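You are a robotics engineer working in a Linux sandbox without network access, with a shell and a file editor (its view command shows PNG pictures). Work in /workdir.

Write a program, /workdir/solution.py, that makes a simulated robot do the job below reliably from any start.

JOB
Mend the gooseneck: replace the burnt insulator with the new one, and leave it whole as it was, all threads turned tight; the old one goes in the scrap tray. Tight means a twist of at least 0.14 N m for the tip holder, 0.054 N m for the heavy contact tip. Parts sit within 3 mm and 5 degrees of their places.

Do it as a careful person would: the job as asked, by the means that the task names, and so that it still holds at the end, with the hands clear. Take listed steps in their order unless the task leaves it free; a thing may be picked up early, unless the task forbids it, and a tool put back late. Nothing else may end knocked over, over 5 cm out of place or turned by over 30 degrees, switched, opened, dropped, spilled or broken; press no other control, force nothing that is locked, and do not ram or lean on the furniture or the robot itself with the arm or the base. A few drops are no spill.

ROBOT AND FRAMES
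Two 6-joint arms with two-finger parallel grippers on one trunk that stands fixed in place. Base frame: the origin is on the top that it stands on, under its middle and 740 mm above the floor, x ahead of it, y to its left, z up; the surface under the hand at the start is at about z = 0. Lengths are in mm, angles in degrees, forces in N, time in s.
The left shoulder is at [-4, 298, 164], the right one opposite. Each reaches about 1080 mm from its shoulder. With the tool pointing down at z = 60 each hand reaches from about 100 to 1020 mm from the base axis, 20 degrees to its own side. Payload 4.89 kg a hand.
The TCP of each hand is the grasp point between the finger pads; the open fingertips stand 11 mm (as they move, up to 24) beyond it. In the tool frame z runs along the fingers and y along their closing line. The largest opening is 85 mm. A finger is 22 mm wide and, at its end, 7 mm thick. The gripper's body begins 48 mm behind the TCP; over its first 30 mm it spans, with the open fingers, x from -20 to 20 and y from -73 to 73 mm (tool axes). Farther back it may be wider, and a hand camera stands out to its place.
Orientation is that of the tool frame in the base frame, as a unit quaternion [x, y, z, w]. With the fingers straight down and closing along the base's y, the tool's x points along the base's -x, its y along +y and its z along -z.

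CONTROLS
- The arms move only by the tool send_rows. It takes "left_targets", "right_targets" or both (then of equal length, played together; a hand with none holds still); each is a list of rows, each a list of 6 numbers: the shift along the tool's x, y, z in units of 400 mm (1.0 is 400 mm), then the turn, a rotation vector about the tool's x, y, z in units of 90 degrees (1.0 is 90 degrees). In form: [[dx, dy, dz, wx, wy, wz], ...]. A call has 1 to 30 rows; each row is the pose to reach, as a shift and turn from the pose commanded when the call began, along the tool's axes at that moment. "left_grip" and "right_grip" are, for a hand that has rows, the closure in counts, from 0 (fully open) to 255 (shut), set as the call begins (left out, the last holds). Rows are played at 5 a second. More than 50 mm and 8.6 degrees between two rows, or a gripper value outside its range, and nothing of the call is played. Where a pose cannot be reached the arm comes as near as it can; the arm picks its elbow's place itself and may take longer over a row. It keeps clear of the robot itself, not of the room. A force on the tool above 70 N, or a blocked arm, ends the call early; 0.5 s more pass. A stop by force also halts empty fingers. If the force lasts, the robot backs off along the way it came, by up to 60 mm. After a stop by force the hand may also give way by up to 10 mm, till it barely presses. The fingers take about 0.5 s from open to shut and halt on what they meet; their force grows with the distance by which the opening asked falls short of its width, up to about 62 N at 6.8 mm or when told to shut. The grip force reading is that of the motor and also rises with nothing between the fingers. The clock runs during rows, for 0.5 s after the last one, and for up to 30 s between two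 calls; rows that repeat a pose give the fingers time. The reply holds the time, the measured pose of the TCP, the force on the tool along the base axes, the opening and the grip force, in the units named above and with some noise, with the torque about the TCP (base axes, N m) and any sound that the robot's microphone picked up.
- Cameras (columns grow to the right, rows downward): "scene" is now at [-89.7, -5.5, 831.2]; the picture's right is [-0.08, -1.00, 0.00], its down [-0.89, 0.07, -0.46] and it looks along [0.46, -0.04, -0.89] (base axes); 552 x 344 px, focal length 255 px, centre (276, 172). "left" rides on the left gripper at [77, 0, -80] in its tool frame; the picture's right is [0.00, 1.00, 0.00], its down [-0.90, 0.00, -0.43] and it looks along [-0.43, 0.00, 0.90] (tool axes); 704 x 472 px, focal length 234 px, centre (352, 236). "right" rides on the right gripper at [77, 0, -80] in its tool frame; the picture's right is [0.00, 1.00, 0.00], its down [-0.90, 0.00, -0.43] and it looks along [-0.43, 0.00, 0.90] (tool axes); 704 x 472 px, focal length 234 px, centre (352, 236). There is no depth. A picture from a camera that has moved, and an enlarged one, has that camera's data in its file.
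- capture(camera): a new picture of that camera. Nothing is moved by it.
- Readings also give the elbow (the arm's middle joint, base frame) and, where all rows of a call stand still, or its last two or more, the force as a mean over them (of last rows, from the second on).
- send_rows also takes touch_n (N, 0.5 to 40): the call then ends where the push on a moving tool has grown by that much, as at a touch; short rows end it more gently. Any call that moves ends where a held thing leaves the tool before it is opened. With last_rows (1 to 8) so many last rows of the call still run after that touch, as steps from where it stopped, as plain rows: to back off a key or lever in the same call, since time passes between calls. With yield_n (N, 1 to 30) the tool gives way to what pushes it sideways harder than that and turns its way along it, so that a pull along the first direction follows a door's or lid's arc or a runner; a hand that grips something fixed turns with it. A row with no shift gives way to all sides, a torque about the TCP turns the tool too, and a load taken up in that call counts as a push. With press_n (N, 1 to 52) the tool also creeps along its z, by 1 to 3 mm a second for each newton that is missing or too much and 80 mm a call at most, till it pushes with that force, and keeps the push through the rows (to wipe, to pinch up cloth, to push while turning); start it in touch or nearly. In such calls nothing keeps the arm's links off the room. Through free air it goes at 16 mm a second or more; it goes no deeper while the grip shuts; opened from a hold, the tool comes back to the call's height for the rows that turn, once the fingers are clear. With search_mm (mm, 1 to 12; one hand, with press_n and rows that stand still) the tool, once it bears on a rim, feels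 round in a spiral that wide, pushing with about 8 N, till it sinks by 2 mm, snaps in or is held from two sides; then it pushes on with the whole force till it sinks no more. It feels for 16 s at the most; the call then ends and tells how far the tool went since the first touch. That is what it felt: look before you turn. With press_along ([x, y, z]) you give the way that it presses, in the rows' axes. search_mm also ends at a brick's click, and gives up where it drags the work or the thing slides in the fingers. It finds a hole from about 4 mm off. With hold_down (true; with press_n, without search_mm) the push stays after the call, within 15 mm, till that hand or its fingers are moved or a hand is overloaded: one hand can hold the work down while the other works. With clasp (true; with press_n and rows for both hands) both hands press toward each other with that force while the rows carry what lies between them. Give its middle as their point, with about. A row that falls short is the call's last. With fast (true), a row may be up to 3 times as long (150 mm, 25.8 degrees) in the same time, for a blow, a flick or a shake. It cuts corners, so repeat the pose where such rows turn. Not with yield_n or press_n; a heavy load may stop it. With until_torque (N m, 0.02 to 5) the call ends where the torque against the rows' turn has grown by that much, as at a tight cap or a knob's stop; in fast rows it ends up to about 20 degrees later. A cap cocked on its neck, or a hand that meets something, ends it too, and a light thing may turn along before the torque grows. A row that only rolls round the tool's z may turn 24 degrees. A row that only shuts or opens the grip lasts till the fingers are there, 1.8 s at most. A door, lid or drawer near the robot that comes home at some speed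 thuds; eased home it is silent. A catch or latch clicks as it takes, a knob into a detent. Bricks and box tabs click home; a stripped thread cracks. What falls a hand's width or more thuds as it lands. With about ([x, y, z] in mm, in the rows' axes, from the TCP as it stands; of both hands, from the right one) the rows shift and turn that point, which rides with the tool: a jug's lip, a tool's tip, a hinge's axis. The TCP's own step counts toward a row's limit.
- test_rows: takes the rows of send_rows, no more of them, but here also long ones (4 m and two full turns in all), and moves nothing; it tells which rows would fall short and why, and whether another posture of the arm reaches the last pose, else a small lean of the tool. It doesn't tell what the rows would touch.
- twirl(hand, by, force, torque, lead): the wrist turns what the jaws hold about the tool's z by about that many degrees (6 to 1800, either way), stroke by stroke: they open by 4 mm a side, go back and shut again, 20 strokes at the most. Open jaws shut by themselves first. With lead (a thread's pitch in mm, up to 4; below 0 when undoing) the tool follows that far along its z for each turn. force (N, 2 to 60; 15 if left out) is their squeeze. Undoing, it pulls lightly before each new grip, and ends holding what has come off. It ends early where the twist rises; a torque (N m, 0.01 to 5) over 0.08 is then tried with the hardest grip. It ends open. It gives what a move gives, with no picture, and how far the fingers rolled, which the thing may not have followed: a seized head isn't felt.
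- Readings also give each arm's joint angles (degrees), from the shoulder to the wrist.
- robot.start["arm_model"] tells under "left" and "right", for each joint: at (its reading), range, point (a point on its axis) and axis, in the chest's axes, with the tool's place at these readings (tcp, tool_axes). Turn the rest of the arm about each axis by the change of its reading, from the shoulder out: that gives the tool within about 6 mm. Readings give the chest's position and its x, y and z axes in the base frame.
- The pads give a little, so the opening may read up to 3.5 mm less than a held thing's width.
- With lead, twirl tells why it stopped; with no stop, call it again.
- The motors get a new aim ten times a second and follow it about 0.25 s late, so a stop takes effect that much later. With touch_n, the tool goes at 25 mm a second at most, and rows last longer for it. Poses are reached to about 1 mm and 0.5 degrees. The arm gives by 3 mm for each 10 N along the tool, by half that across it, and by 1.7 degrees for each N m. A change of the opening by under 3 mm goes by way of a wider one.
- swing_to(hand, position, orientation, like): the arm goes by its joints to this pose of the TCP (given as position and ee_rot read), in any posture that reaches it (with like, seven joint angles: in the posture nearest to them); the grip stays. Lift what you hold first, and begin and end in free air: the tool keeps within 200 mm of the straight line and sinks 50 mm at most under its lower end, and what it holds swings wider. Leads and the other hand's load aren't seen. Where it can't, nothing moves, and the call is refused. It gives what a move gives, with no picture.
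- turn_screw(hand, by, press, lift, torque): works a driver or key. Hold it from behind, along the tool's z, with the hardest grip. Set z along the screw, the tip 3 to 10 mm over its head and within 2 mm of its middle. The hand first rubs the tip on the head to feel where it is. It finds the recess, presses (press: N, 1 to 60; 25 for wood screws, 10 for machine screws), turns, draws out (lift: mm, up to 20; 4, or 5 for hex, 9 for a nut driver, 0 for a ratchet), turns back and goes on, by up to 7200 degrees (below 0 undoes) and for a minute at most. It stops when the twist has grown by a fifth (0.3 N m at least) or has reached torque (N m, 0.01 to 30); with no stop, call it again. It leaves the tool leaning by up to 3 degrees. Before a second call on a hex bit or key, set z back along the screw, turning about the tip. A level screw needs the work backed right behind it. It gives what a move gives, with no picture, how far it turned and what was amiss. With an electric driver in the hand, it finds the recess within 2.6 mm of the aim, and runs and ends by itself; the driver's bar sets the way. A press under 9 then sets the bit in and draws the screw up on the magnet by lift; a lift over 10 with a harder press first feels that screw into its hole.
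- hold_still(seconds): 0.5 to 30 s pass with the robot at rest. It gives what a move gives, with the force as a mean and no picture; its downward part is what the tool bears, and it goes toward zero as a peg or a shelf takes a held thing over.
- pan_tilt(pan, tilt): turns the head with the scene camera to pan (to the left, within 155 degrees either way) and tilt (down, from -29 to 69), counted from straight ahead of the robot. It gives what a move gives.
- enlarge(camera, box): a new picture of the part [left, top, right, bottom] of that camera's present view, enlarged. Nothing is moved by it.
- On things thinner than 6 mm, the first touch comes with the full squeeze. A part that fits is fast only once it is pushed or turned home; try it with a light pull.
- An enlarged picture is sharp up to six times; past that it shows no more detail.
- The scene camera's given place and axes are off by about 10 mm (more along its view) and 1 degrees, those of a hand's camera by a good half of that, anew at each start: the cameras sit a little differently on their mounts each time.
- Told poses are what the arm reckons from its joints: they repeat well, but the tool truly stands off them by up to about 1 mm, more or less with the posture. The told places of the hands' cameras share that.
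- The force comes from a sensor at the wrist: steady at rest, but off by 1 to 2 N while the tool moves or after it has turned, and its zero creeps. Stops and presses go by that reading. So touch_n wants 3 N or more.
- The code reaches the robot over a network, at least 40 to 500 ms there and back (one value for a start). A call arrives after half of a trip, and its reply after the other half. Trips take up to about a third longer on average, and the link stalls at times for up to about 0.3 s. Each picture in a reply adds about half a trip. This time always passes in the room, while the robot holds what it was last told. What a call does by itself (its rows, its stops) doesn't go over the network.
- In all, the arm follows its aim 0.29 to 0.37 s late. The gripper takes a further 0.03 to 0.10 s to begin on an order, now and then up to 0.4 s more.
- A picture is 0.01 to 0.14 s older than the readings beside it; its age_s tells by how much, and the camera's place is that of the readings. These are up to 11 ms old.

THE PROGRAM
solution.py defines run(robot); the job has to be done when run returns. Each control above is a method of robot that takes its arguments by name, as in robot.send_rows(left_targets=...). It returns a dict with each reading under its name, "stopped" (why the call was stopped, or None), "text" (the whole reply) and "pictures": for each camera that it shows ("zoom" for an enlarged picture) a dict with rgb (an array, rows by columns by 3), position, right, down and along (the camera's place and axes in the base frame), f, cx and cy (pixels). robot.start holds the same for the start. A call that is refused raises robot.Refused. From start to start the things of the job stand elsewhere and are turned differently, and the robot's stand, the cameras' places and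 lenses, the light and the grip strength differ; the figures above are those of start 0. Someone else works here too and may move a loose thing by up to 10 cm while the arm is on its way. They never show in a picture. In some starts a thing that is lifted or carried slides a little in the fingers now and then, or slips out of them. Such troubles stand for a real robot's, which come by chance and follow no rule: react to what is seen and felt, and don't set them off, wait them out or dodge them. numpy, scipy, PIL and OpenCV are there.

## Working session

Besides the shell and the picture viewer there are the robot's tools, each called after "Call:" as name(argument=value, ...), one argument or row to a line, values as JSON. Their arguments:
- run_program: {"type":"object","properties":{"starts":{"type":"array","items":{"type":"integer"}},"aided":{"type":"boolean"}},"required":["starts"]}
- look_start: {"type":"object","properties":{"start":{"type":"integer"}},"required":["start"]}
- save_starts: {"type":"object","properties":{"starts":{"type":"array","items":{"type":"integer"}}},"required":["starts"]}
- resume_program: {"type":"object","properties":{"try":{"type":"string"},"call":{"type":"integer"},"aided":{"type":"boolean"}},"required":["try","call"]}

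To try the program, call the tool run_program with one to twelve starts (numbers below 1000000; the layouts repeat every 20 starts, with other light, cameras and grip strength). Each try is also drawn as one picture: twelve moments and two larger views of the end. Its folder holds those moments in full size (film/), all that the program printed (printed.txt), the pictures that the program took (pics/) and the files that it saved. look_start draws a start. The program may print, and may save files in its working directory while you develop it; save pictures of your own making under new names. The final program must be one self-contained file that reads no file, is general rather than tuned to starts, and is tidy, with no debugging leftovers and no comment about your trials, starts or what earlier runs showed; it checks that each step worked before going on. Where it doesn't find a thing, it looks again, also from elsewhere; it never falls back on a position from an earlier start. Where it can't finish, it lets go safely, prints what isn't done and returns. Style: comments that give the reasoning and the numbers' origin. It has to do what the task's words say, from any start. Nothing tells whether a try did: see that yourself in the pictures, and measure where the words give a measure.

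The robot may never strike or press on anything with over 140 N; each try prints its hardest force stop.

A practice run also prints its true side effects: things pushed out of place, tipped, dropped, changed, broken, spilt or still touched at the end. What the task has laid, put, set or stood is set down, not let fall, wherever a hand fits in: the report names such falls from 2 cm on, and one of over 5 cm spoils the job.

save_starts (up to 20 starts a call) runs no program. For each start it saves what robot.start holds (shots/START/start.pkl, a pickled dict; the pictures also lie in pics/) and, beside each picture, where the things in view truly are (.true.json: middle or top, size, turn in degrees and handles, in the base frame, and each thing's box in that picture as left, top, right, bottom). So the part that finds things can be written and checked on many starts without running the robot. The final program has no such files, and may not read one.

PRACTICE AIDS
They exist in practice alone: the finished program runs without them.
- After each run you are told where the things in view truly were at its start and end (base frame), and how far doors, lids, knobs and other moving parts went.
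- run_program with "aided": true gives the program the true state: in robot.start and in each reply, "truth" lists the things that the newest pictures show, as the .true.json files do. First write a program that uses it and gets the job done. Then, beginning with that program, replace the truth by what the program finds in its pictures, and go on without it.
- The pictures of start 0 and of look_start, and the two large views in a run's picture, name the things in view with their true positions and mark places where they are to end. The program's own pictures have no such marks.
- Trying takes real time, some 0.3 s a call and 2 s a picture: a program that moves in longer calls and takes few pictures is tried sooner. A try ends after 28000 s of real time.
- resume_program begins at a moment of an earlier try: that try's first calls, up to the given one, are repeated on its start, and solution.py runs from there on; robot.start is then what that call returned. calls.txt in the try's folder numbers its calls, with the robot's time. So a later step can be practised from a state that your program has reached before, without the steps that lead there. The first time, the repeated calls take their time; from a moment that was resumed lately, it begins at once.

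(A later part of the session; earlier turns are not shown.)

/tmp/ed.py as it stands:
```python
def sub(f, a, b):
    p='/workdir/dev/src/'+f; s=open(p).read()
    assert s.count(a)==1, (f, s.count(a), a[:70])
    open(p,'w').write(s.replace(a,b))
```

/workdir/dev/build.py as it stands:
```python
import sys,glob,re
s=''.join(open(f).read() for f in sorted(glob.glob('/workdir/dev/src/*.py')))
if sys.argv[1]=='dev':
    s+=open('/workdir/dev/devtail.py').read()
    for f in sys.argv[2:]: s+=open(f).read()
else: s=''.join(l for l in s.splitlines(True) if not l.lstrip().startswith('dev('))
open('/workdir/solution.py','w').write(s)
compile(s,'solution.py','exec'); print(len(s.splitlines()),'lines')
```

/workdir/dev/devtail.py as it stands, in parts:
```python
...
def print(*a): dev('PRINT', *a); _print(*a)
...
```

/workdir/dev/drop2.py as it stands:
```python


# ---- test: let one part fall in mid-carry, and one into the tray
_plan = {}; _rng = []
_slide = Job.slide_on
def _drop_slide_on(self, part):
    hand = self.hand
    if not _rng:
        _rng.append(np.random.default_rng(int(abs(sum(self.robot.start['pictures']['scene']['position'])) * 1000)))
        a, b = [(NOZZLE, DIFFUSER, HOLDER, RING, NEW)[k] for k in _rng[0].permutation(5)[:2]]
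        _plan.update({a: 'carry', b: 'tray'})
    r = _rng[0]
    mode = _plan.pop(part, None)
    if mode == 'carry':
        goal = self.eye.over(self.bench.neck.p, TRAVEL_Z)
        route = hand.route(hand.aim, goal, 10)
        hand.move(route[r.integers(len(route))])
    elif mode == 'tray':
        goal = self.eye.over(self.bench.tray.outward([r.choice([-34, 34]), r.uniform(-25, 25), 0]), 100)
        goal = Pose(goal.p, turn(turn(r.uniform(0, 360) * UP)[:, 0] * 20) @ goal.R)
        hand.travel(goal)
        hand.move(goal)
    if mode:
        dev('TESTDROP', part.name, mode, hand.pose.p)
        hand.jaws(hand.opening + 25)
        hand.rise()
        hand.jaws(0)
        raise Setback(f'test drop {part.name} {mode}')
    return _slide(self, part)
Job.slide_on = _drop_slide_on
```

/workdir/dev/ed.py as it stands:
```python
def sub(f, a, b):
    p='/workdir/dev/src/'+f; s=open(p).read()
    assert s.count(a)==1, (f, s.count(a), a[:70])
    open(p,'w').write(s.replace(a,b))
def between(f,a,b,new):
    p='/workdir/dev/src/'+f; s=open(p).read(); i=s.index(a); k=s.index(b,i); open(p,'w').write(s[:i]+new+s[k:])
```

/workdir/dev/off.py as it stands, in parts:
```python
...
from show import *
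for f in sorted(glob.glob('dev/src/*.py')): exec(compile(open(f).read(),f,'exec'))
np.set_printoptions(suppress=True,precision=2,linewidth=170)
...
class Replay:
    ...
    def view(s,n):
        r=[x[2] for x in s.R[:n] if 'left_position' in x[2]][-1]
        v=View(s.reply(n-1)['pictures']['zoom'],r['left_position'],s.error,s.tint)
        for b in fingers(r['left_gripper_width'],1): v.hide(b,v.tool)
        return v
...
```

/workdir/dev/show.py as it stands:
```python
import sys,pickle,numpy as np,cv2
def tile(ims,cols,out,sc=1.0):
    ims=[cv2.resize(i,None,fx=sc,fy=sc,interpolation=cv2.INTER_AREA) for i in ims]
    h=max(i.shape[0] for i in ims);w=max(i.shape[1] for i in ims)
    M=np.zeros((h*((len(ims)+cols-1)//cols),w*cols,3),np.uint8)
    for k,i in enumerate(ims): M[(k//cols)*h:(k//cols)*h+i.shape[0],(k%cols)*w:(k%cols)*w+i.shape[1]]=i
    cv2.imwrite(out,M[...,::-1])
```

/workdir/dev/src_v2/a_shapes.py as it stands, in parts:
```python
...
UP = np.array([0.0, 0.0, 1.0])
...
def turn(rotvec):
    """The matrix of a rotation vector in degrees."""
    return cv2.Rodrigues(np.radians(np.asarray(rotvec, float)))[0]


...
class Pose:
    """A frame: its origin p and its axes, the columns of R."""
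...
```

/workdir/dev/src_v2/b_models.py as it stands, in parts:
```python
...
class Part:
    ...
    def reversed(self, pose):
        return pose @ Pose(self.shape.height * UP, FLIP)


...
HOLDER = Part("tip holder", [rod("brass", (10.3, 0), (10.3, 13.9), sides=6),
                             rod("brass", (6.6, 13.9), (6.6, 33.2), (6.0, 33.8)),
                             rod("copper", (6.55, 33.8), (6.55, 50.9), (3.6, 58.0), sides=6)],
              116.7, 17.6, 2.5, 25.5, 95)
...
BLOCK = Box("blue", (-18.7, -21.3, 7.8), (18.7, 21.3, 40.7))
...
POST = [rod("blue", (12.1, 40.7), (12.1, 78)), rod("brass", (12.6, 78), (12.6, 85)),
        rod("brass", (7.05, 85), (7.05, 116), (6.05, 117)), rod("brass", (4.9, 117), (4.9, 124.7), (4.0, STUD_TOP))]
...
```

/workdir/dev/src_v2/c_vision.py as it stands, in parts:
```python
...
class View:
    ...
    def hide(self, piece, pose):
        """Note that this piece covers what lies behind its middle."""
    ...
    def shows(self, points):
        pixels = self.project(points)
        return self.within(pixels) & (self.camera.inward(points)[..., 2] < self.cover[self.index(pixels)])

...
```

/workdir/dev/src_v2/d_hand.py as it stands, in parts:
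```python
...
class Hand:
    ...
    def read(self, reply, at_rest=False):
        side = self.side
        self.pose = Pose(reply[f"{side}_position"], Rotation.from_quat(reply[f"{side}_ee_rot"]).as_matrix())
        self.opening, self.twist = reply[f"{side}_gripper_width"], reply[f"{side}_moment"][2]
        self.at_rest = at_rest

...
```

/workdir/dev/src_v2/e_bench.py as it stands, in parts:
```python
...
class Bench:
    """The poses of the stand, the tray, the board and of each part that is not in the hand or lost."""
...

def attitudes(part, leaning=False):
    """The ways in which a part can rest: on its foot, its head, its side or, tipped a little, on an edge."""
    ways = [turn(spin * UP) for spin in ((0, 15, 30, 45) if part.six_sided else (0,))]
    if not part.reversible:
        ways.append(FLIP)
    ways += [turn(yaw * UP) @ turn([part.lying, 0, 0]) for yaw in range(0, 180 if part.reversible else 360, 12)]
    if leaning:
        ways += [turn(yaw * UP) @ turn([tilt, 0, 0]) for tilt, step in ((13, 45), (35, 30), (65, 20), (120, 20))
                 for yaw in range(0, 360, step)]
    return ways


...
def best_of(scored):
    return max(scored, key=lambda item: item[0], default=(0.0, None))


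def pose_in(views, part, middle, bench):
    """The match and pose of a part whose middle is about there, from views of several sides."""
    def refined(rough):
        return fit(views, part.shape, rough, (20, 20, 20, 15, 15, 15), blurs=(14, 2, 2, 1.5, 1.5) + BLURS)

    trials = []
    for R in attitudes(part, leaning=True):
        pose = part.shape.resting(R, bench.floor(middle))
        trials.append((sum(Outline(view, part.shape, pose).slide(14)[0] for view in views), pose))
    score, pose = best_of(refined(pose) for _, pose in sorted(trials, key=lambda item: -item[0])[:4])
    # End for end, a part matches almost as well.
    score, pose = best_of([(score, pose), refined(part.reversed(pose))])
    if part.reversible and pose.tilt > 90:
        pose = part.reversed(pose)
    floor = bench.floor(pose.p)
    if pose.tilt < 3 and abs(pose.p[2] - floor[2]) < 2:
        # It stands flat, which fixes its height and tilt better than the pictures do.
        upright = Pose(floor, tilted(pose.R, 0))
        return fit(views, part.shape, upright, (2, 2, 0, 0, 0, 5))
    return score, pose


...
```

Call:
run_program(
  starts=[86,92,91,93,94,95],
  aided=true,
)

```text
start 86: the program ran to its end; ended at 1131 s after 718 calls; force stops 0; side effects: none; picture: runs/028_start86/film.png
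truly, at the start (base frame, mm): new insulator middle [306.0, -97.0, 24.0], turned 145.0 degrees; nozzle seat ring middle [300.0, -50.0, 101.0], turned -90.0 degrees; heavy contact tip middle [300.0, -50.0, 159.0], turned -90.0 degrees; long nozzle middle [300.0, -50.0, 142.0], turned -90.0 degrees; burnt insulator middle [300.0, -50.0, 101.0], turned -90.0 degrees; neck scrap top [300.0, 90.0, 4.0], turned -90.0 degrees; leaflet middle [584.0, -94.0, 133.0], turned -101.0 degrees; knurled nut middle [500.0, 245.0, 8.0], turned -90.0 degrees; rubber spacer middle [445.0, 245.0, 6.0], turned -90.0 degrees; scrap tray middle [300.0, 90.0, 13.0], turned -90.0 degrees; knurled nut middle [500.0, 300.0, 8.0], turned -90.0 degrees; rubber spacer middle [445.0, 300.0, 6.0], turned -90.0 degrees; parts board middle [325.0, -200.0, 7.0], turned -90.0 degrees; knurled nut middle [500.0, 355.0, 8.0], turned -90.0 degrees; rubber spacer middle [445.0, 355.0, 6.0], turned -90.0 degrees; fan guard middle [315.0, 325.0, 9.0], turned -90.0 degrees
truly, at the end (base frame, mm): new insulator middle [300.0, -50.0, 101.0], turned 59.0 degrees; nozzle seat ring middle [300.0, -50.0, 101.0], turned 20.0 degrees; heavy contact tip middle [300.0, -50.0, 159.0], turned -92.0 degrees; long nozzle middle [301.0, -50.0, 142.0], turned -82.0 degrees; burnt insulator middle [300.0, 89.0, 20.0], turned -88.0 degrees; neck scrap top [300.0, 90.0, 4.0], turned -90.0 degrees; scrap tray middle [300.0, 90.0, 13.0], turned -90.0 degrees; parts board middle [325.0, -200.0, 7.0], turned -90.0 degrees; leaflet middle [584.0, -94.0, 133.0], turned -101.0 degrees
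Setback: test drop nozzle
Setback: test drop gas diffuser
Setback: test drop tip holder
Setback: test drop seat ring
Setback: test drop burnt insulator
Setback: test drop seat ring
Setback: the seat ring has shifted in the fingers
Setback: the seat ring is not where it was
Setback: the tip holder has shifted in the fingers
The gooseneck is mended and the burnt insulator is in the scrap tray.

start 92: the program ran to its end; ended at 1188 s after 924 calls; force stops 0; side effects: none; picture: runs/028_start92/film.png
truly, at the start (base frame, mm): new insulator middle [264.0, -179.0, 13.0], turned -174.0 degrees; nozzle seat ring middle [300.0, -100.0, 101.0], turned -90.0 degrees; heavy contact tip middle [300.0, -100.0, 159.0], turned -90.0 degrees; long nozzle middle [300.0, -100.0, 142.0], turned -90.0 degrees; burnt insulator middle [300.0, -100.0, 101.0], turned -90.0 degrees; neck scrap top [300.0, 40.0, 4.0], turned -90.0 degrees; leaflet middle [607.0, -190.0, 133.0], turned -93.0 degrees
truly, at the end (base frame, mm): new insulator middle [300.0, -100.0, 101.0], turned -63.0 degrees; nozzle seat ring middle [300.0, -100.0, 101.0], turned 50.0 degrees; heavy contact tip middle [300.0, -100.0, 159.0], turned -159.0 degrees; long nozzle middle [300.0, -100.0, 142.0], turned -71.0 degrees; burnt insulator middle [301.0, 41.0, 20.0], turned -88.0 degrees; neck scrap top [300.0, 40.0, 4.0], turned -90.0 degrees; scrap tray middle [300.0, 40.0, 13.0], turned -90.0 degrees; parts board middle [222.0, -281.0, 7.0], turned -88.0 degrees; leaflet middle [607.0, -190.0, 133.0], turned -93.0 degrees
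Setback: stopped in row 1 (left hand): the held thing left the tool; the commanded pose is now the measured one
Setback: test drop gas diffuser
Setback: test drop tip holder
Setback: test drop seat ring
Setback: test drop burnt insulator
Setback: the seat ring is not where it was
Setback: test drop tip holder
Setback: test drop gas diffuser
Setback: test drop nozzle
The gooseneck is mended and the burnt insulator is in the scrap tray.

start 91: the program ran to its end; ended at 1201 s after 686 calls; force stops 0; side effects: none; picture: runs/028_start91/film.png
truly, at the start (base frame, mm): new insulator middle [285.0, -58.0, 27.0], turned 41.0 degrees; nozzle seat ring middle [300.0, -100.0, 101.0], turned -90.0 degrees; heavy contact tip middle [300.0, -100.0, 159.0], turned -90.0 degrees; long nozzle middle [300.0, -100.0, 142.0], turned -90.0 degrees; burnt insulator middle [300.0, -100.0, 101.0], turned -90.0 degrees; neck scrap top [300.0, 40.0, 4.0], turned -90.0 degrees; knurled nut middle [500.0, 195.0, 8.0], turned -90.0 degrees; rubber spacer middle [445.0, 195.0, 6.0], turned -90.0 degrees; leaflet middle [588.0, -101.0, 133.0], turned -88.0 degrees; knurled nut middle [500.0, 250.0, 8.0], turned -90.0 degrees; rubber spacer middle [445.0, 250.0, 6.0], turned -90.0 degrees; scrap tray middle [300.0, 40.0, 13.0], turned -90.0 degrees; knurled nut middle [500.0, 305.0, 8.0], turned -90.0 degrees; rubber spacer middle [445.0, 305.0, 6.0], turned -90.0 degrees; fan guard middle [315.0, 275.0, 9.0], turned -90.0 degrees
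truly, at the end (base frame, mm): new insulator middle [300.0, -100.0, 101.0], turned 117.0 degrees; nozzle seat ring middle [300.0, -100.0, 101.0], turned 0.0 degrees; heavy contact tip middle [300.0, -100.0, 159.0], turned 83.0 degrees; long nozzle middle [300.0, -100.0, 142.0], turned -83.0 degrees; burnt insulator middle [300.0, 38.0, 20.0], turned -88.0 degrees; neck scrap top [300.0, 40.0, 4.0], turned -90.0 degrees; scrap tray middle [300.0, 40.0, 13.0], turned -90.0 degrees; parts board middle [325.0, -250.0, 7.0], turned -90.0 degrees; leaflet middle [588.0, -101.0, 133.0], turned -88.0 degrees
Setback: test drop nozzle
Setback: test drop gas diffuser
Setback: test drop tip holder
Setback: test drop seat ring
Setback: test drop burnt insulator
Setback: test drop new insulator
The gooseneck is mended and the burnt insulator is in the scrap tray.

start 93: the program ran to its end; ended at 1023 s after 637 calls; force stops 0; side effects: none; picture: runs/028_start93/film.png
truly, at the start (base frame, mm): new insulator middle [355.0, -21.0, 16.0], turned 103.0 degrees; nozzle seat ring middle [300.0, -50.0, 101.0], turned -90.0 degrees; heavy contact tip middle [300.0, -50.0, 159.0], turned -90.0 degrees; long nozzle middle [300.0, -50.0, 142.0], turned -90.0 degrees; burnt insulator middle [300.0, -50.0, 101.0], turned -90.0 degrees; neck scrap top [300.0, 90.0, 4.0], turned -90.0 degrees; leaflet middle [562.0, -34.0, 133.0], turned -80.0 degrees; knurled nut middle [500.0, 245.0, 8.0], turned -90.0 degrees; rubber spacer middle [445.0, 245.0, 6.0], turned -90.0 degrees; knurled nut middle [500.0, 300.0, 8.0], turned -90.0 degrees; rubber spacer middle [445.0, 300.0, 6.0], turned -90.0 degrees; knurled nut middle [500.0, 355.0, 8.0], turned -90.0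 degrees; rubber spacer middle [445.0, 355.0, 6.0], turned -90.0 degrees; knurled nut middle [500.0, 410.0, 8.0], turned -90.0 degrees; scrap tray middle [300.0, 90.0, 13.0], turned -90.0 degrees; rubber spacer middle [445.0, 410.0, 6.0], turned -90.0 degrees
truly, at the end (base frame, mm): new insulator middle [300.0, -50.0, 101.0], turned -75.0 degrees; nozzle seat ring middle [300.0, -50.0, 101.0], turned -171.0 degrees; gas diffuser middle [330.0, -220.0, 23.0], turned -89.0 degrees; tip holder middle [263.0, 37.0, 30.0], turned -34.0 degrees; heavy contact tip middle [268.0, 19.0, 13.0], turned -34.0 degrees; long nozzle middle [380.0, -170.0, 49.0], turned -93.0 degrees; burnt insulator middle [301.0, 90.0, 20.0], turned -91.0 degrees; neck scrap top [300.0, 91.0, 4.0], turned -90.0 degrees; scrap tray middle [300.0, 91.0, 13.0], turned -90.0 degrees; parts board middle [325.0, -200.0, 7.0], turned -90.0 degrees; leaflet middle [562.0, -34.0, 133.0], turned -80.0 degrees; rubber spacer middle [445.0, 245.0, 6.0], turned -90.0 degrees; fan guard middle [315.0, 325.0, 9.0], turned -90.0 degrees; knurled nut middle [500.0, 245.0, 8.0], turned -90.0 degrees; rubber spacer middle [445.0, 300.0, 6.0], turned -90.0 degrees; knurled nut middle [500.0, 300.0, 8.0], turned -90.0 degrees
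Setback: test drop nozzle
Setback: test drop gas diffuser
Setback: test drop tip holder
Setback: test drop seat ring
Setback: test drop burnt insulator
Setback: the seat ring is not where it was
Setback: the fingers met something on the way to the tip holder
Setback: the tip holder is not where it was
Stopped: the tip holder was not found. Not done: put on the tip holder; tighten the contact tip; put on the gas diffuser; put on the nozzle; see that the burnt insulator is in the scrap tray

start 94: the program ran to its end; ended at 1108 s after 675 calls; force stops 0; side effects: none; picture: runs/028_start94/film.png
truly, at the start (base frame, mm): new insulator middle [207.0, -143.0, 16.0], turned -32.0 degrees; nozzle seat ring middle [300.0, -50.0, 101.0], turned -90.0 degrees; heavy contact tip middle [300.0, -50.0, 159.0], turned -90.0 degrees; long nozzle middle [300.0, -50.0, 142.0], turned -90.0 degrees; burnt insulator middle [300.0, -50.0, 101.0], turned -90.0 degrees; neck scrap top [300.0, 90.0, 4.0], turned -90.0 degrees; leaflet middle [615.0, -121.0, 133.0], turned -93.0 degrees; knurled nut middle [500.0, 245.0, 8.0], turned -90.0 degrees; rubber spacer middle [445.0, 245.0, 6.0], turned -90.0 degrees; scrap tray middle [300.0, 90.0, 13.0], turned -90.0 degrees
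truly, at the end (base frame, mm): new insulator middle [300.0, -50.0, 101.0], turned -27.0 degrees; nozzle seat ring middle [300.0, -50.0, 101.0], turned -81.0 degrees; heavy contact tip middle [300.0, -50.0, 159.0], turned -34.0 degrees; long nozzle middle [301.0, -50.0, 142.0], turned -89.0 degrees; burnt insulator middle [301.0, 90.0, 20.0], turned -90.0 degrees; neck scrap top [300.0, 90.0, 4.0], turned -90.0 degrees; scrap tray middle [300.0, 90.0, 13.0], turned -90.0 degrees; parts board middle [325.0, -200.0, 7.0], turned -90.0 degrees; leaflet middle [615.0, -121.0, 133.0], turned -93.0 degrees
Setback: test drop nozzle
Setback: test drop gas diffuser
Setback: test drop tip holder
Setback: test drop seat ring
Setback: test drop burnt insulator
Setback: test drop new insulator
Setback: test drop gas diffuser
Setback: test drop nozzle
The gooseneck is mended and the burnt insulator is in the scrap tray.

start 95: the program ran to its end; ended at 1576 s after 960 calls; force stops 0; side effects: neck nozzle on the floor; picture: runs/028_start95/film.png
truly, at the start (base frame, mm): new insulator middle [154.0, -161.0, 16.0], turned -168.0 degrees; nozzle seat ring middle [250.0, -50.0, 101.0], turned -90.0 degrees; heavy contact tip middle [250.0, -50.0, 159.0], turned -90.0 degrees; long nozzle middle [250.0, -50.0, 142.0], turned -90.0 degrees; burnt insulator middle [250.0, -50.0, 101.0], turned -90.0 degrees; neck scrap top [250.0, 90.0, 4.0], turned -90.0 degrees; leaflet middle [514.0, -123.0, 133.0], turned -85.0 degrees
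truly, at the end (base frame, mm): new insulator middle [250.0, -50.0, 101.0], turned -152.0 degrees; nozzle seat ring middle [250.0, -51.0, 101.0], turned -167.0 degrees; gas diffuser middle [250.0, -50.0, 140.0], turned 173.0 degrees; tip holder middle [250.0, -50.0, 134.0], turned 142.0 degrees; heavy contact tip middle [250.0, -50.0, 159.0], turned 142.0 degrees; long nozzle middle [373.0, 133.0, -726.0], turned 96.0 degrees; burnt insulator middle [250.0, 89.0, 20.0], turned -109.0 degrees; neck scrap top [250.0, 90.0, 4.0], turned -90.0 degrees; scrap tray middle [250.0, 90.0, 13.0], turned -90.0 degrees; leaflet middle [514.0, -123.0, 133.0], turned -84.0 degrees; parts board middle [275.0, -201.0, 7.0], turned -90.0 degrees; rubber spacer middle [395.0, 245.0, 6.0], turned -90.0 degrees
Setback: test drop nozzle
Setback: stopped in row 4 (left hand): the held thing left the tool; the commanded pose is now the measured one
Setback: test drop gas diffuser
Setback: test drop tip holder
Setback: test drop seat ring
Setback: test drop burnt insulator
Setback: test drop new insulator
Setback: test drop seat ring
Setback: the seat ring has shifted in the fingers
Setback: the seat ring is not where it was
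Setback: test drop tip holder
Setback: stopped in row 7 (left hand): the held thing left the tool; the commanded pose is now the measured one
Setback: stopped in row 15 (left hand): the held thing left the tool; the commanded pose is now the measured one
Stopped: the nozzle was not found. Not done: put on the nozzle; see that the burnt insulator is in the scrap tray
```

```bash
cd /workdir && python dev/build.py final; grep -n -i "nozzle\|heard\|PRINT" runs/028_start95/log.txt | cut -c1-230 | head -90; echo; grep -n -i "holder\|nudge" runs/028_start93/log.txt | cut -c1-230 | head -50; grep -h nudge runs/028*/log.txt
```

```text
1685 lines
7:[40 58s] STEP take off the nozzle
8:[46 72s] confirm nozzle 0.89 [0.17 0.2  0.  ]   T[250.0, -50.0, 142.0] 0
9:[50 80s] confirm nozzle 0.91 [0.53 0.28 0.  ]   T[250.0, -50.0, 142.0] 0
10:[52 84s] closed nozzle 27.90 [-0.02 -0.11  0.1 ] 52.74 [ 0.  0. -1.] 0.00 44.00 [-0.   0.  44.4]
11:[53 86s] heard pop [250.8, -50.1, 165.2]
12:[55 89s] TESTDROP nozzle lift 81 [250.2 -48.8 232.3]
13:[58 93s] PRINT Setback: test drop nozzle
15:[67 109s] on_neck nozzle 0.88 [-0.22  0.25 10.83] 3.38   T[250.0, -48.0, 153.0] 3
16:[72 121s] confirm nozzle 0.89 [ 0.45 -0.04  0.  ]   T[250.0, -48.0, 153.0] 3
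17:[76 128s] confirm nozzle 0.91 [0.08 0.07 0.  ]   T[250.0, -48.0, 153.0] 3
18:[78 132s] closed nozzle 27.90 [ 0.72 -0.13 -0.15] 49.35 [ 0.  0. -1.] 3.38 44.00 [-0.   0.  44.4]
19:[83 140s] PRINT Setback: stopped in row 4 (left hand): the held thing left the tool; the commanded pose is now the measured one
22:[93 158s] on_neck nozzle 0.08 [-1.23  0.62 -2.  ] 2.07   T[386.0, -247.0, 14.0] 90
25:[103 171s] lead nozzle 0.76 [ 386.12 -247.35   14.  ] 90.05   T[386.0, -247.0, 14.0] 90
26:[112 190s] examine nozzle 0.87 [ 385.59 -247.37   13.7 ] 89.91   T[386.0, -247.0, 14.0] 90
32:[129 220s] PRINT Setback: test drop gas diffuser
50:[207 357s] heard thud, thud [248.3, -51.1, 172.1]
51:[209 360s] PRINT Setback: test drop tip holder
63:[255 443s] PRINT Setback: test drop seat ring
77:[311 539s] PRINT Setback: test drop burnt insulator
90:[368 626s] PRINT Setback: test drop new insulator
109:[456 777s] PRINT Setback: test drop seat ring
116:[483 820s] PRINT Setback: the seat ring has shifted in the fingers
120:[504 857s] PRINT Setback: the seat ring is not where it was
149:[660 1102s] PRINT Setback: test drop tip holder
181:[773 1311s] STEP put on the nozzle
182:[781 1323s] confirm nozzle 0.81 [0.19 0.21 0.  ]   T[386.0, -247.0, 14.0] 90
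183:[785 1329s] confirm nozzle 0.79 [0.32 0.32 0.  ]   T[386.0, -247.0, 14.0] 90
184:[787 1333s] closed nozzle 71.90 [-0.13 -0.18 -0.43] 51.43 [ 0. -1.  0.] 0.09 82.10 [-0.   36.05  9.84]
185:[795 1345s] PRINT Setback: stopped in row 7 (left hand): the held thing left the tool; the commanded pose is now the measured one
187:[806 1365s] on_neck nozzle 0.08 [0.93 1.69 2.75] 1.74   T[418.0, -259.0, 14.0] 90
190:[816 1379s] lead nozzle 0.78 [ 417.89 -259.49   14.  ] 88.77   T[418.0, -259.0, 14.0] 90
191:[825 1398s] examine nozzle 0.85 [ 418.08 -259.32   14.09] 90.66   T[418.0, -259.0, 14.0] 90
192:[834 1411s] confirm nozzle 0.78 [0.03 0.12 0.  ]   T[418.0, -259.0, 14.0] 90
193:[838 1417s] confirm nozzle 0.77 [ 0.12 -0.22  0.  ]   T[418.0, -259.0, 14.0] 90
194:[840 1421s] closed nozzle 71.90 [-0.08  0.61  0.47] -111.24 [0. 1. 0.] 40.00 82.10 [ -0.   -36.05   9.84]
195:[850 1435s] in_hand nozzle 0.42 0.90 [-0.14 -0.04 -0.09 90.  ] [-4.95 -0.02  7.58 90.  ]   T[325.0, -231.0, 77.0] 89
196:[852 1440s] set nozzle [ 0.14  0.09 -0.49] 180.00
197:[876 1466s] confirm nozzle 0.89 [ 2.3  -0.53  0.  ]   T[332.0, -230.0, 27.0] 90
198:[880 1471s] confirm nozzle 0.83 [-0.08 -0.15  0.  ]   T[332.0, -230.0, 27.0] 90
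199:[882 1475s] closed nozzle 27.90 [ 0.04 -0.14  0.04] 151.35 [ 0.87  0.   -0.5 ] 30.00 36.00 [-27.25   0.    32.7 ]
200:[899 1488s] heard thud [256.4, -176.8, 244.5]
201:[899 1488s] PRINT Setback: stopped in row 15 (left hand): the held thing left the tool; the commanded pose is now the measured one
202:[901 1490s] heard thud, thud [256.5, -176.8, 244.3]
204:[908 1505s] on_neck nozzle 0.09 [-1.13  0.59 -2.82] 2.01   T[373.0, 133.0, -726.0] 90
208:[959 1573s] PRINT Stopped: the nozzle was not found. Not done: put on the nozzle; see that the burnt insulator is in the scrap tray

33:[143 201s] STEP take off the tip holder
34:[148 210s] confirm tip holder 0.85 [-0.06 -0.13  0.  ]   T[300.0, -50.0, 134.0] 0
35:[152 217s] confirm tip holder 0.88 [-0.27  0.09  0.  ]   T[300.0, -50.0, 134.0] 0
36:[154 220s] closed tip holder 17.50 [ 0.62 -0.02 -0.12] -132.06 [ 0.  0. -1.] 0.00 33.60 [-0.    0.   26.92]
43:[185 271s] TESTDROP tip holder lift 18 [298.4 -47.3 168.5]
45:[188 275s] PRINT Setback: test drop tip holder
47:[197 291s] on_neck tip holder 0.14 [0.78 0.99 0.33] 1.28   T[263.0, 37.0, 30.0] 132
50:[207 299s] lead tip holder 0.41 [269.26  45.1   11.57] 96.57   T[263.0, 37.0, 30.0] 132
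51:[216 320s] examine tip holder 0.34 [263.97  32.78  24.27] 120.13   T[263.0, 37.0, 30.0] 132
52:[223 327s] lead tip holder 0.47 [254.67  46.48  11.57] 95.68   T[263.0, 37.0, 30.0] 132
53:[233 352s] examine tip holder 0.32 [263.74  32.58  24.79] 117.71   T[263.0, 37.0, 30.0] 132
54:[255 399s] lead tip holder 0.53 [265.36  30.93  29.  ] 4.95   T[263.0, 37.0, 30.0] 132
55:[264 414s] examine tip holder 0.80 [265.49  28.5   22.08] 131.37   T[263.0, 37.0, 30.0] 132
106:[470 716s] STEP put on the tip holder
107:[478 728s] confirm tip holder 0.78 [ 0.21 -0.04  0.  ]   T[263.0, 37.0, 30.0] 132
108:[480 732s] PRINT Setback: the fingers met something on the way to the tip holder
110:[491 748s] on_neck tip holder 0.13 [ 0.52  1.46 -0.36] 1.51   T[263.0, 37.0, 30.0] 132
113:[506 773s] lead tip holder 0.54 [263.57  33.49  29.  ] 176.16   T[263.0, 37.0, 30.0] 132
114:[516 797s] examine tip holder 0.79 [265.74  28.27  22.29] 131.26   T[263.0, 37.0, 30.0] 132
115:[525 810s] confirm tip holder 0.73 [0.03 0.42 0.  ]   T[263.0, 37.0, 30.0] 132
116:[529 815s] confirm tip holder 0.44 [-0.29  0.21  0.  ]   T[263.0, 37.0, 30.0] 132
117:[529 815s] PRINT Setback: the tip holder is not where it was
119:[539 830s] on_neck tip holder 0.13 [0.35 1.19 0.04] 0.74   T[263.0, 37.0, 30.0] 132
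122:[554 856s] lead tip holder 0.46 [254.73  46.93  11.57] 96.66   T[263.0, 37.0, 30.0] 132
123:[564 882s] examine tip holder 0.32 [263.71  33.07  25.19] 118.11   T[263.0, 37.0, 30.0] 132
124:[571 891s] lead tip holder 0.44 [269.25  44.35  11.57] 95.83   T[263.0, 37.0, 30.0] 132
125:[580 915s] examine tip holder 0.30 [264.33  31.65  20.62] 114.97   T[263.0, 37.0, 30.0] 132
126:[597 943s] lead tip holder 0.54 [265.21  31.24  29.  ] 5.11   T[263.0, 37.0, 30.0] 132
127:[606 958s] examine tip holder 0.29 [264.79  30.61  17.94] 115.80   T[263.0, 37.0, 30.0] 132
128:[625 996s] lead tip holder 0.50 [264.42  33.73  29.  ] 177.52   T[263.0, 37.0, 30.0] 132
129:[634 1017s] examine tip holder 0.32 [265.13  30.58  17.6 ] 119.35   T[263.0, 37.0, 30.0] 132
130:[634 1017s] PRINT Stopped: the tip holder was not found. Not done: put on the tip holder; tighten the contact tip; put on the gas diffuser; put on the nozzle; see that the burnt insulator is in the scrap tray
```

View /workdir/runs/028_start95/film.png

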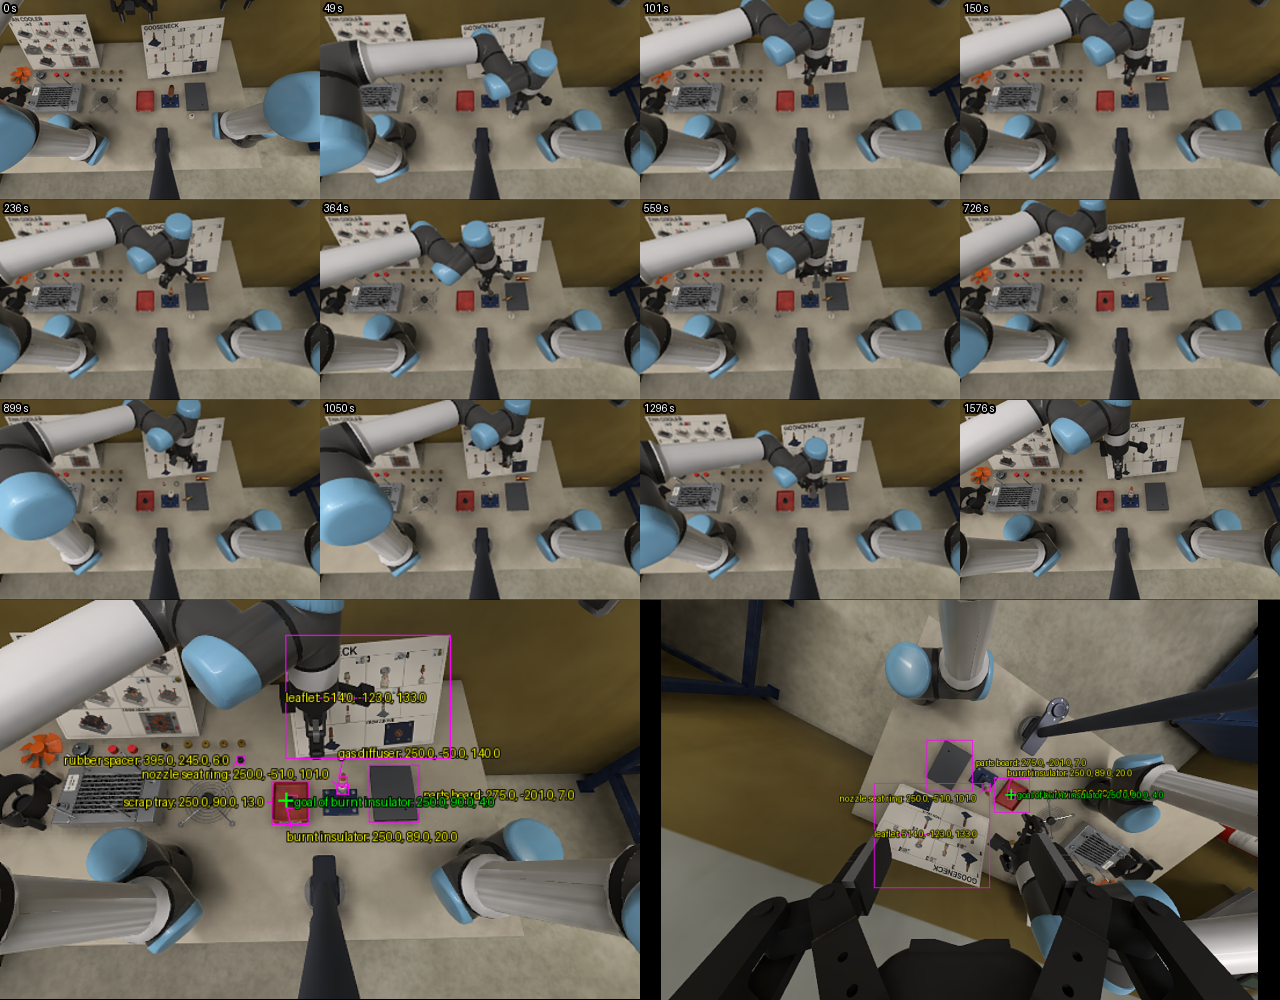

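```bash
cd /workdir && grep -n "cal \|flat\|tray\|board" runs/028_start93/log.txt | head -8 | cut -c1-200; cat > /tmp/t.py <<'E'
exec(open('/workdir/dev/off.py').read())
r=Replay('028_start93')
b=Bench(); b.neck=r.neck; b.tray=Pose([300,90,0],turn(90*UP)); b.board=Pose([325,-200,0])
old=attitudes
def att(extra):
    def f(part,leaning=False):
        w=old(part,leaning)
        return w+[turn(yaw * UP) @ turn([tilt, 0, 0]) for tilt, step in extra for yaw in range(0, 360, step)]
    return f
for n,m in ((216,[269.26,45.1,11.57]),(233,[254.67,46.48,11.57]),(264,[265.36,30.93,29]),(564,[254.73,46.93,11.57]),(580,[269.25,44.35,11.57]),(606,[265.21,31.24,29]),(634,[264.42,33.73,29])):
    ids=[i+1 for i in range(n-9,n) if r.R[i][0]=='enlarge'][-3:]
    V=[r.view(i) for i in ids]
    for v in V:
        for piece in (BLOCK,*POST): v.hide(piece,b.neck)
    out=[]
    for extra in ((),((140,30),),((138,20),)):
        attitudes=att(extra); t=time.time()
        s,p=pose_in([v for v in V if v.shows(np.array(m))],HOLDER,np.array(m),b); out.append(f'{s:.2f} {p.tilt:.0f} {time.time()-t:.1f}s')
    print(n,out)
E
python /tmp/t.py
```

```text
1:[0 0s] STEP find the gooseneck, the tray and the new insulator
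2:[20 21s] cal [ 1.2  -4.15 -4.17 -0.56 -0.03 -0.59 -1.61  0.29  0.56] [300.21 -49.84   0.  ] [0.86 0.81 0.87 0.77 0.81 0.79 0.79 0.81]
3:[24 31s] flat red 0.74 [300.88  89.28   0.  ]
4:[25 31s] flat dark 0.94 [ 325.09 -200.15    0.  ]
48:[200 296s] flat red 0.69 [300.59  90.22   0.  ]
49:[201 296s] flat dark 0.91 [ 324.93 -200.29    0.  ]
79:[360 549s] flat red 0.75 [301.67  90.43   0.  ]
95:[422 649s] flat red 0.67 [300.74  90.47   0.  ]
216 ['0.34 120 2.3s', '0.43 138 1.8s', '0.81 131 2.1s']
233 ['0.32 118 1.8s', '0.32 118 1.8s', '0.40 131 1.7s']
264 ['0.30 116 2.3s', '0.56 136 2.1s', '0.80 131 2.3s']
564 ['0.32 118 2.3s', '0.32 118 2.2s', '0.45 132 2.0s']
580 ['0.29 115 1.8s', '0.69 133 1.9s', '0.80 131 1.9s']
606 ['0.29 117 1.7s', '0.52 138 1.6s', '0.79 131 1.7s']
634 ['0.66 129 1.8s', '0.80 131 1.6s', '0.80 131 1.7s']
```

```bash
cd /workdir && cat > /tmp/p.py <<'E'
exec(open('/workdir/dev/ed.py').read())
import glob
f=[x.split('/')[-1] for x in glob.glob('dev/src/*.py') if 'def attitudes' in open(x).read()][0]
sub(f,"""        ways += [turn(yaw * UP) @ turn([tilt, 0, 0]) for tilt, step in ((13, 45), (35, 30), (65, 20), (120, 20))
                 for yaw in range(0, 360, step)]
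""","""        ways += [turn(yaw * UP) @ turn([tilt, 0, 0])
                 for tilt, step in ((13, 45), (35, 30), (65, 20), (118, 20), (140, 20)) for yaw in range(0, 360, step)]
""")
sub(f,"""    # End for end, a part matches almost as well.
    score, pose = best_of([(score, pose), refined(part.reversed(pose))])
""","""    # End for end, a part matches almost as well, and so does a hexagon that is turned by part of a side.
    score, pose = best_of([(score, pose), refined(part.reversed(pose))])
    if part.six_sided:
        score, pose = best_of([(score, pose)] + [refined(pose @ Pose(R=turn(spin * UP))) for spin in (-20, 0, 20)])
""")
E
python /tmp/p.py; sed -i 's/for extra in .*/for extra in ((),):/' /tmp/t.py; python /tmp/t.py; cat > /tmp/u.py <<'E'
exec(open('/workdir/dev/off.py').read())
r=Replay('028_start93')
for i in range(472,482):
    k,kw,x=r.R[i]; print(i+1,k,x.get('left_position'),x.get('left_contact_force'),x.get('left_gripper_width'),x.get('stopped'), Rotation.from_quat(x['left_ee_rot']).as_matrix().T.round(2).tolist() if 'left_ee_rot' in x else '')
E
python /tmp/u.py | cut -c1-330
```

```text
216 ['0.81 131 3.3s']
233 ['0.82 131 2.6s']
264 ['0.80 131 2.1s']
564 ['0.80 131 2.1s']
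580 ['0.80 131 2.3s']
606 ['0.79 131 2.5s']
634 ['0.80 131 2.4s']
473 test_rows None None None None 
474 send_rows [266.9, 22.3, 244.6] [-0.7, -1.8, 1.1] 43.2 None [[-0.28, 0.92, 0.28], [0.96, 0.29, 0.0], [-0.08, 0.27, -0.96]]
475 send_rows [267.0, 22.4, 244.5] [-0.9, -1.9, 0.8] 28.4 None [[-0.28, 0.92, 0.28], [0.96, 0.29, 0.0], [-0.08, 0.27, -0.96]]
476 send_rows [266.5, 22.7, 93.4] [-1.2, -2.2, 1.0] 28.4 None [[-0.28, 0.92, 0.29], [0.96, 0.3, 0.0], [-0.08, 0.27, -0.96]]
477 hold_still [266.5, 22.7, 93.4] [-1.1, -2.1, 1.0] 28.4 None [[-0.28, 0.92, 0.28], [0.96, 0.29, 0.0], [-0.08, 0.27, -0.96]]
478 enlarge None None None None 
479 send_rows [266.5, 22.5, 61.6] [0.4, -0.1, 0.5] 28.4 None [[-0.28, 0.92, 0.28], [0.96, 0.29, 0.0], [-0.08, 0.27, -0.96]]
480 send_rows [267.1, 22.4, 60.4] [0.0, 0.7, 0.0] 28.4 stopped in row 2 (left hand): the force on the tool changed by as much as was asked; the commanded pose now lies on the row's line, as far along as the tool got [[-0.28, 0.92, 0.28], [0.96, 0.29, 0.0], [-0.08, 0.27, -0.96]]
481 hold_still [267.1, 22.4, 60.5] [-0.3, 0.5, -0.7] 28.4 None [[-0.28, 0.92, 0.28], [0.96, 0.29, 0.0], [-0.08, 0.27, -0.96]]
482 send_rows [267.1, 22.4, 60.4] [-0.2, 0.3, -0.6] 36.3 None [[-0.28, 0.92, 0.28], [0.96, 0.29, 0.0], [-0.08, 0.27, -0.96]]
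```

```bash
cd /workdir && python dev/build.py dev dev/drop2.py
```

```text
1768 lines
```

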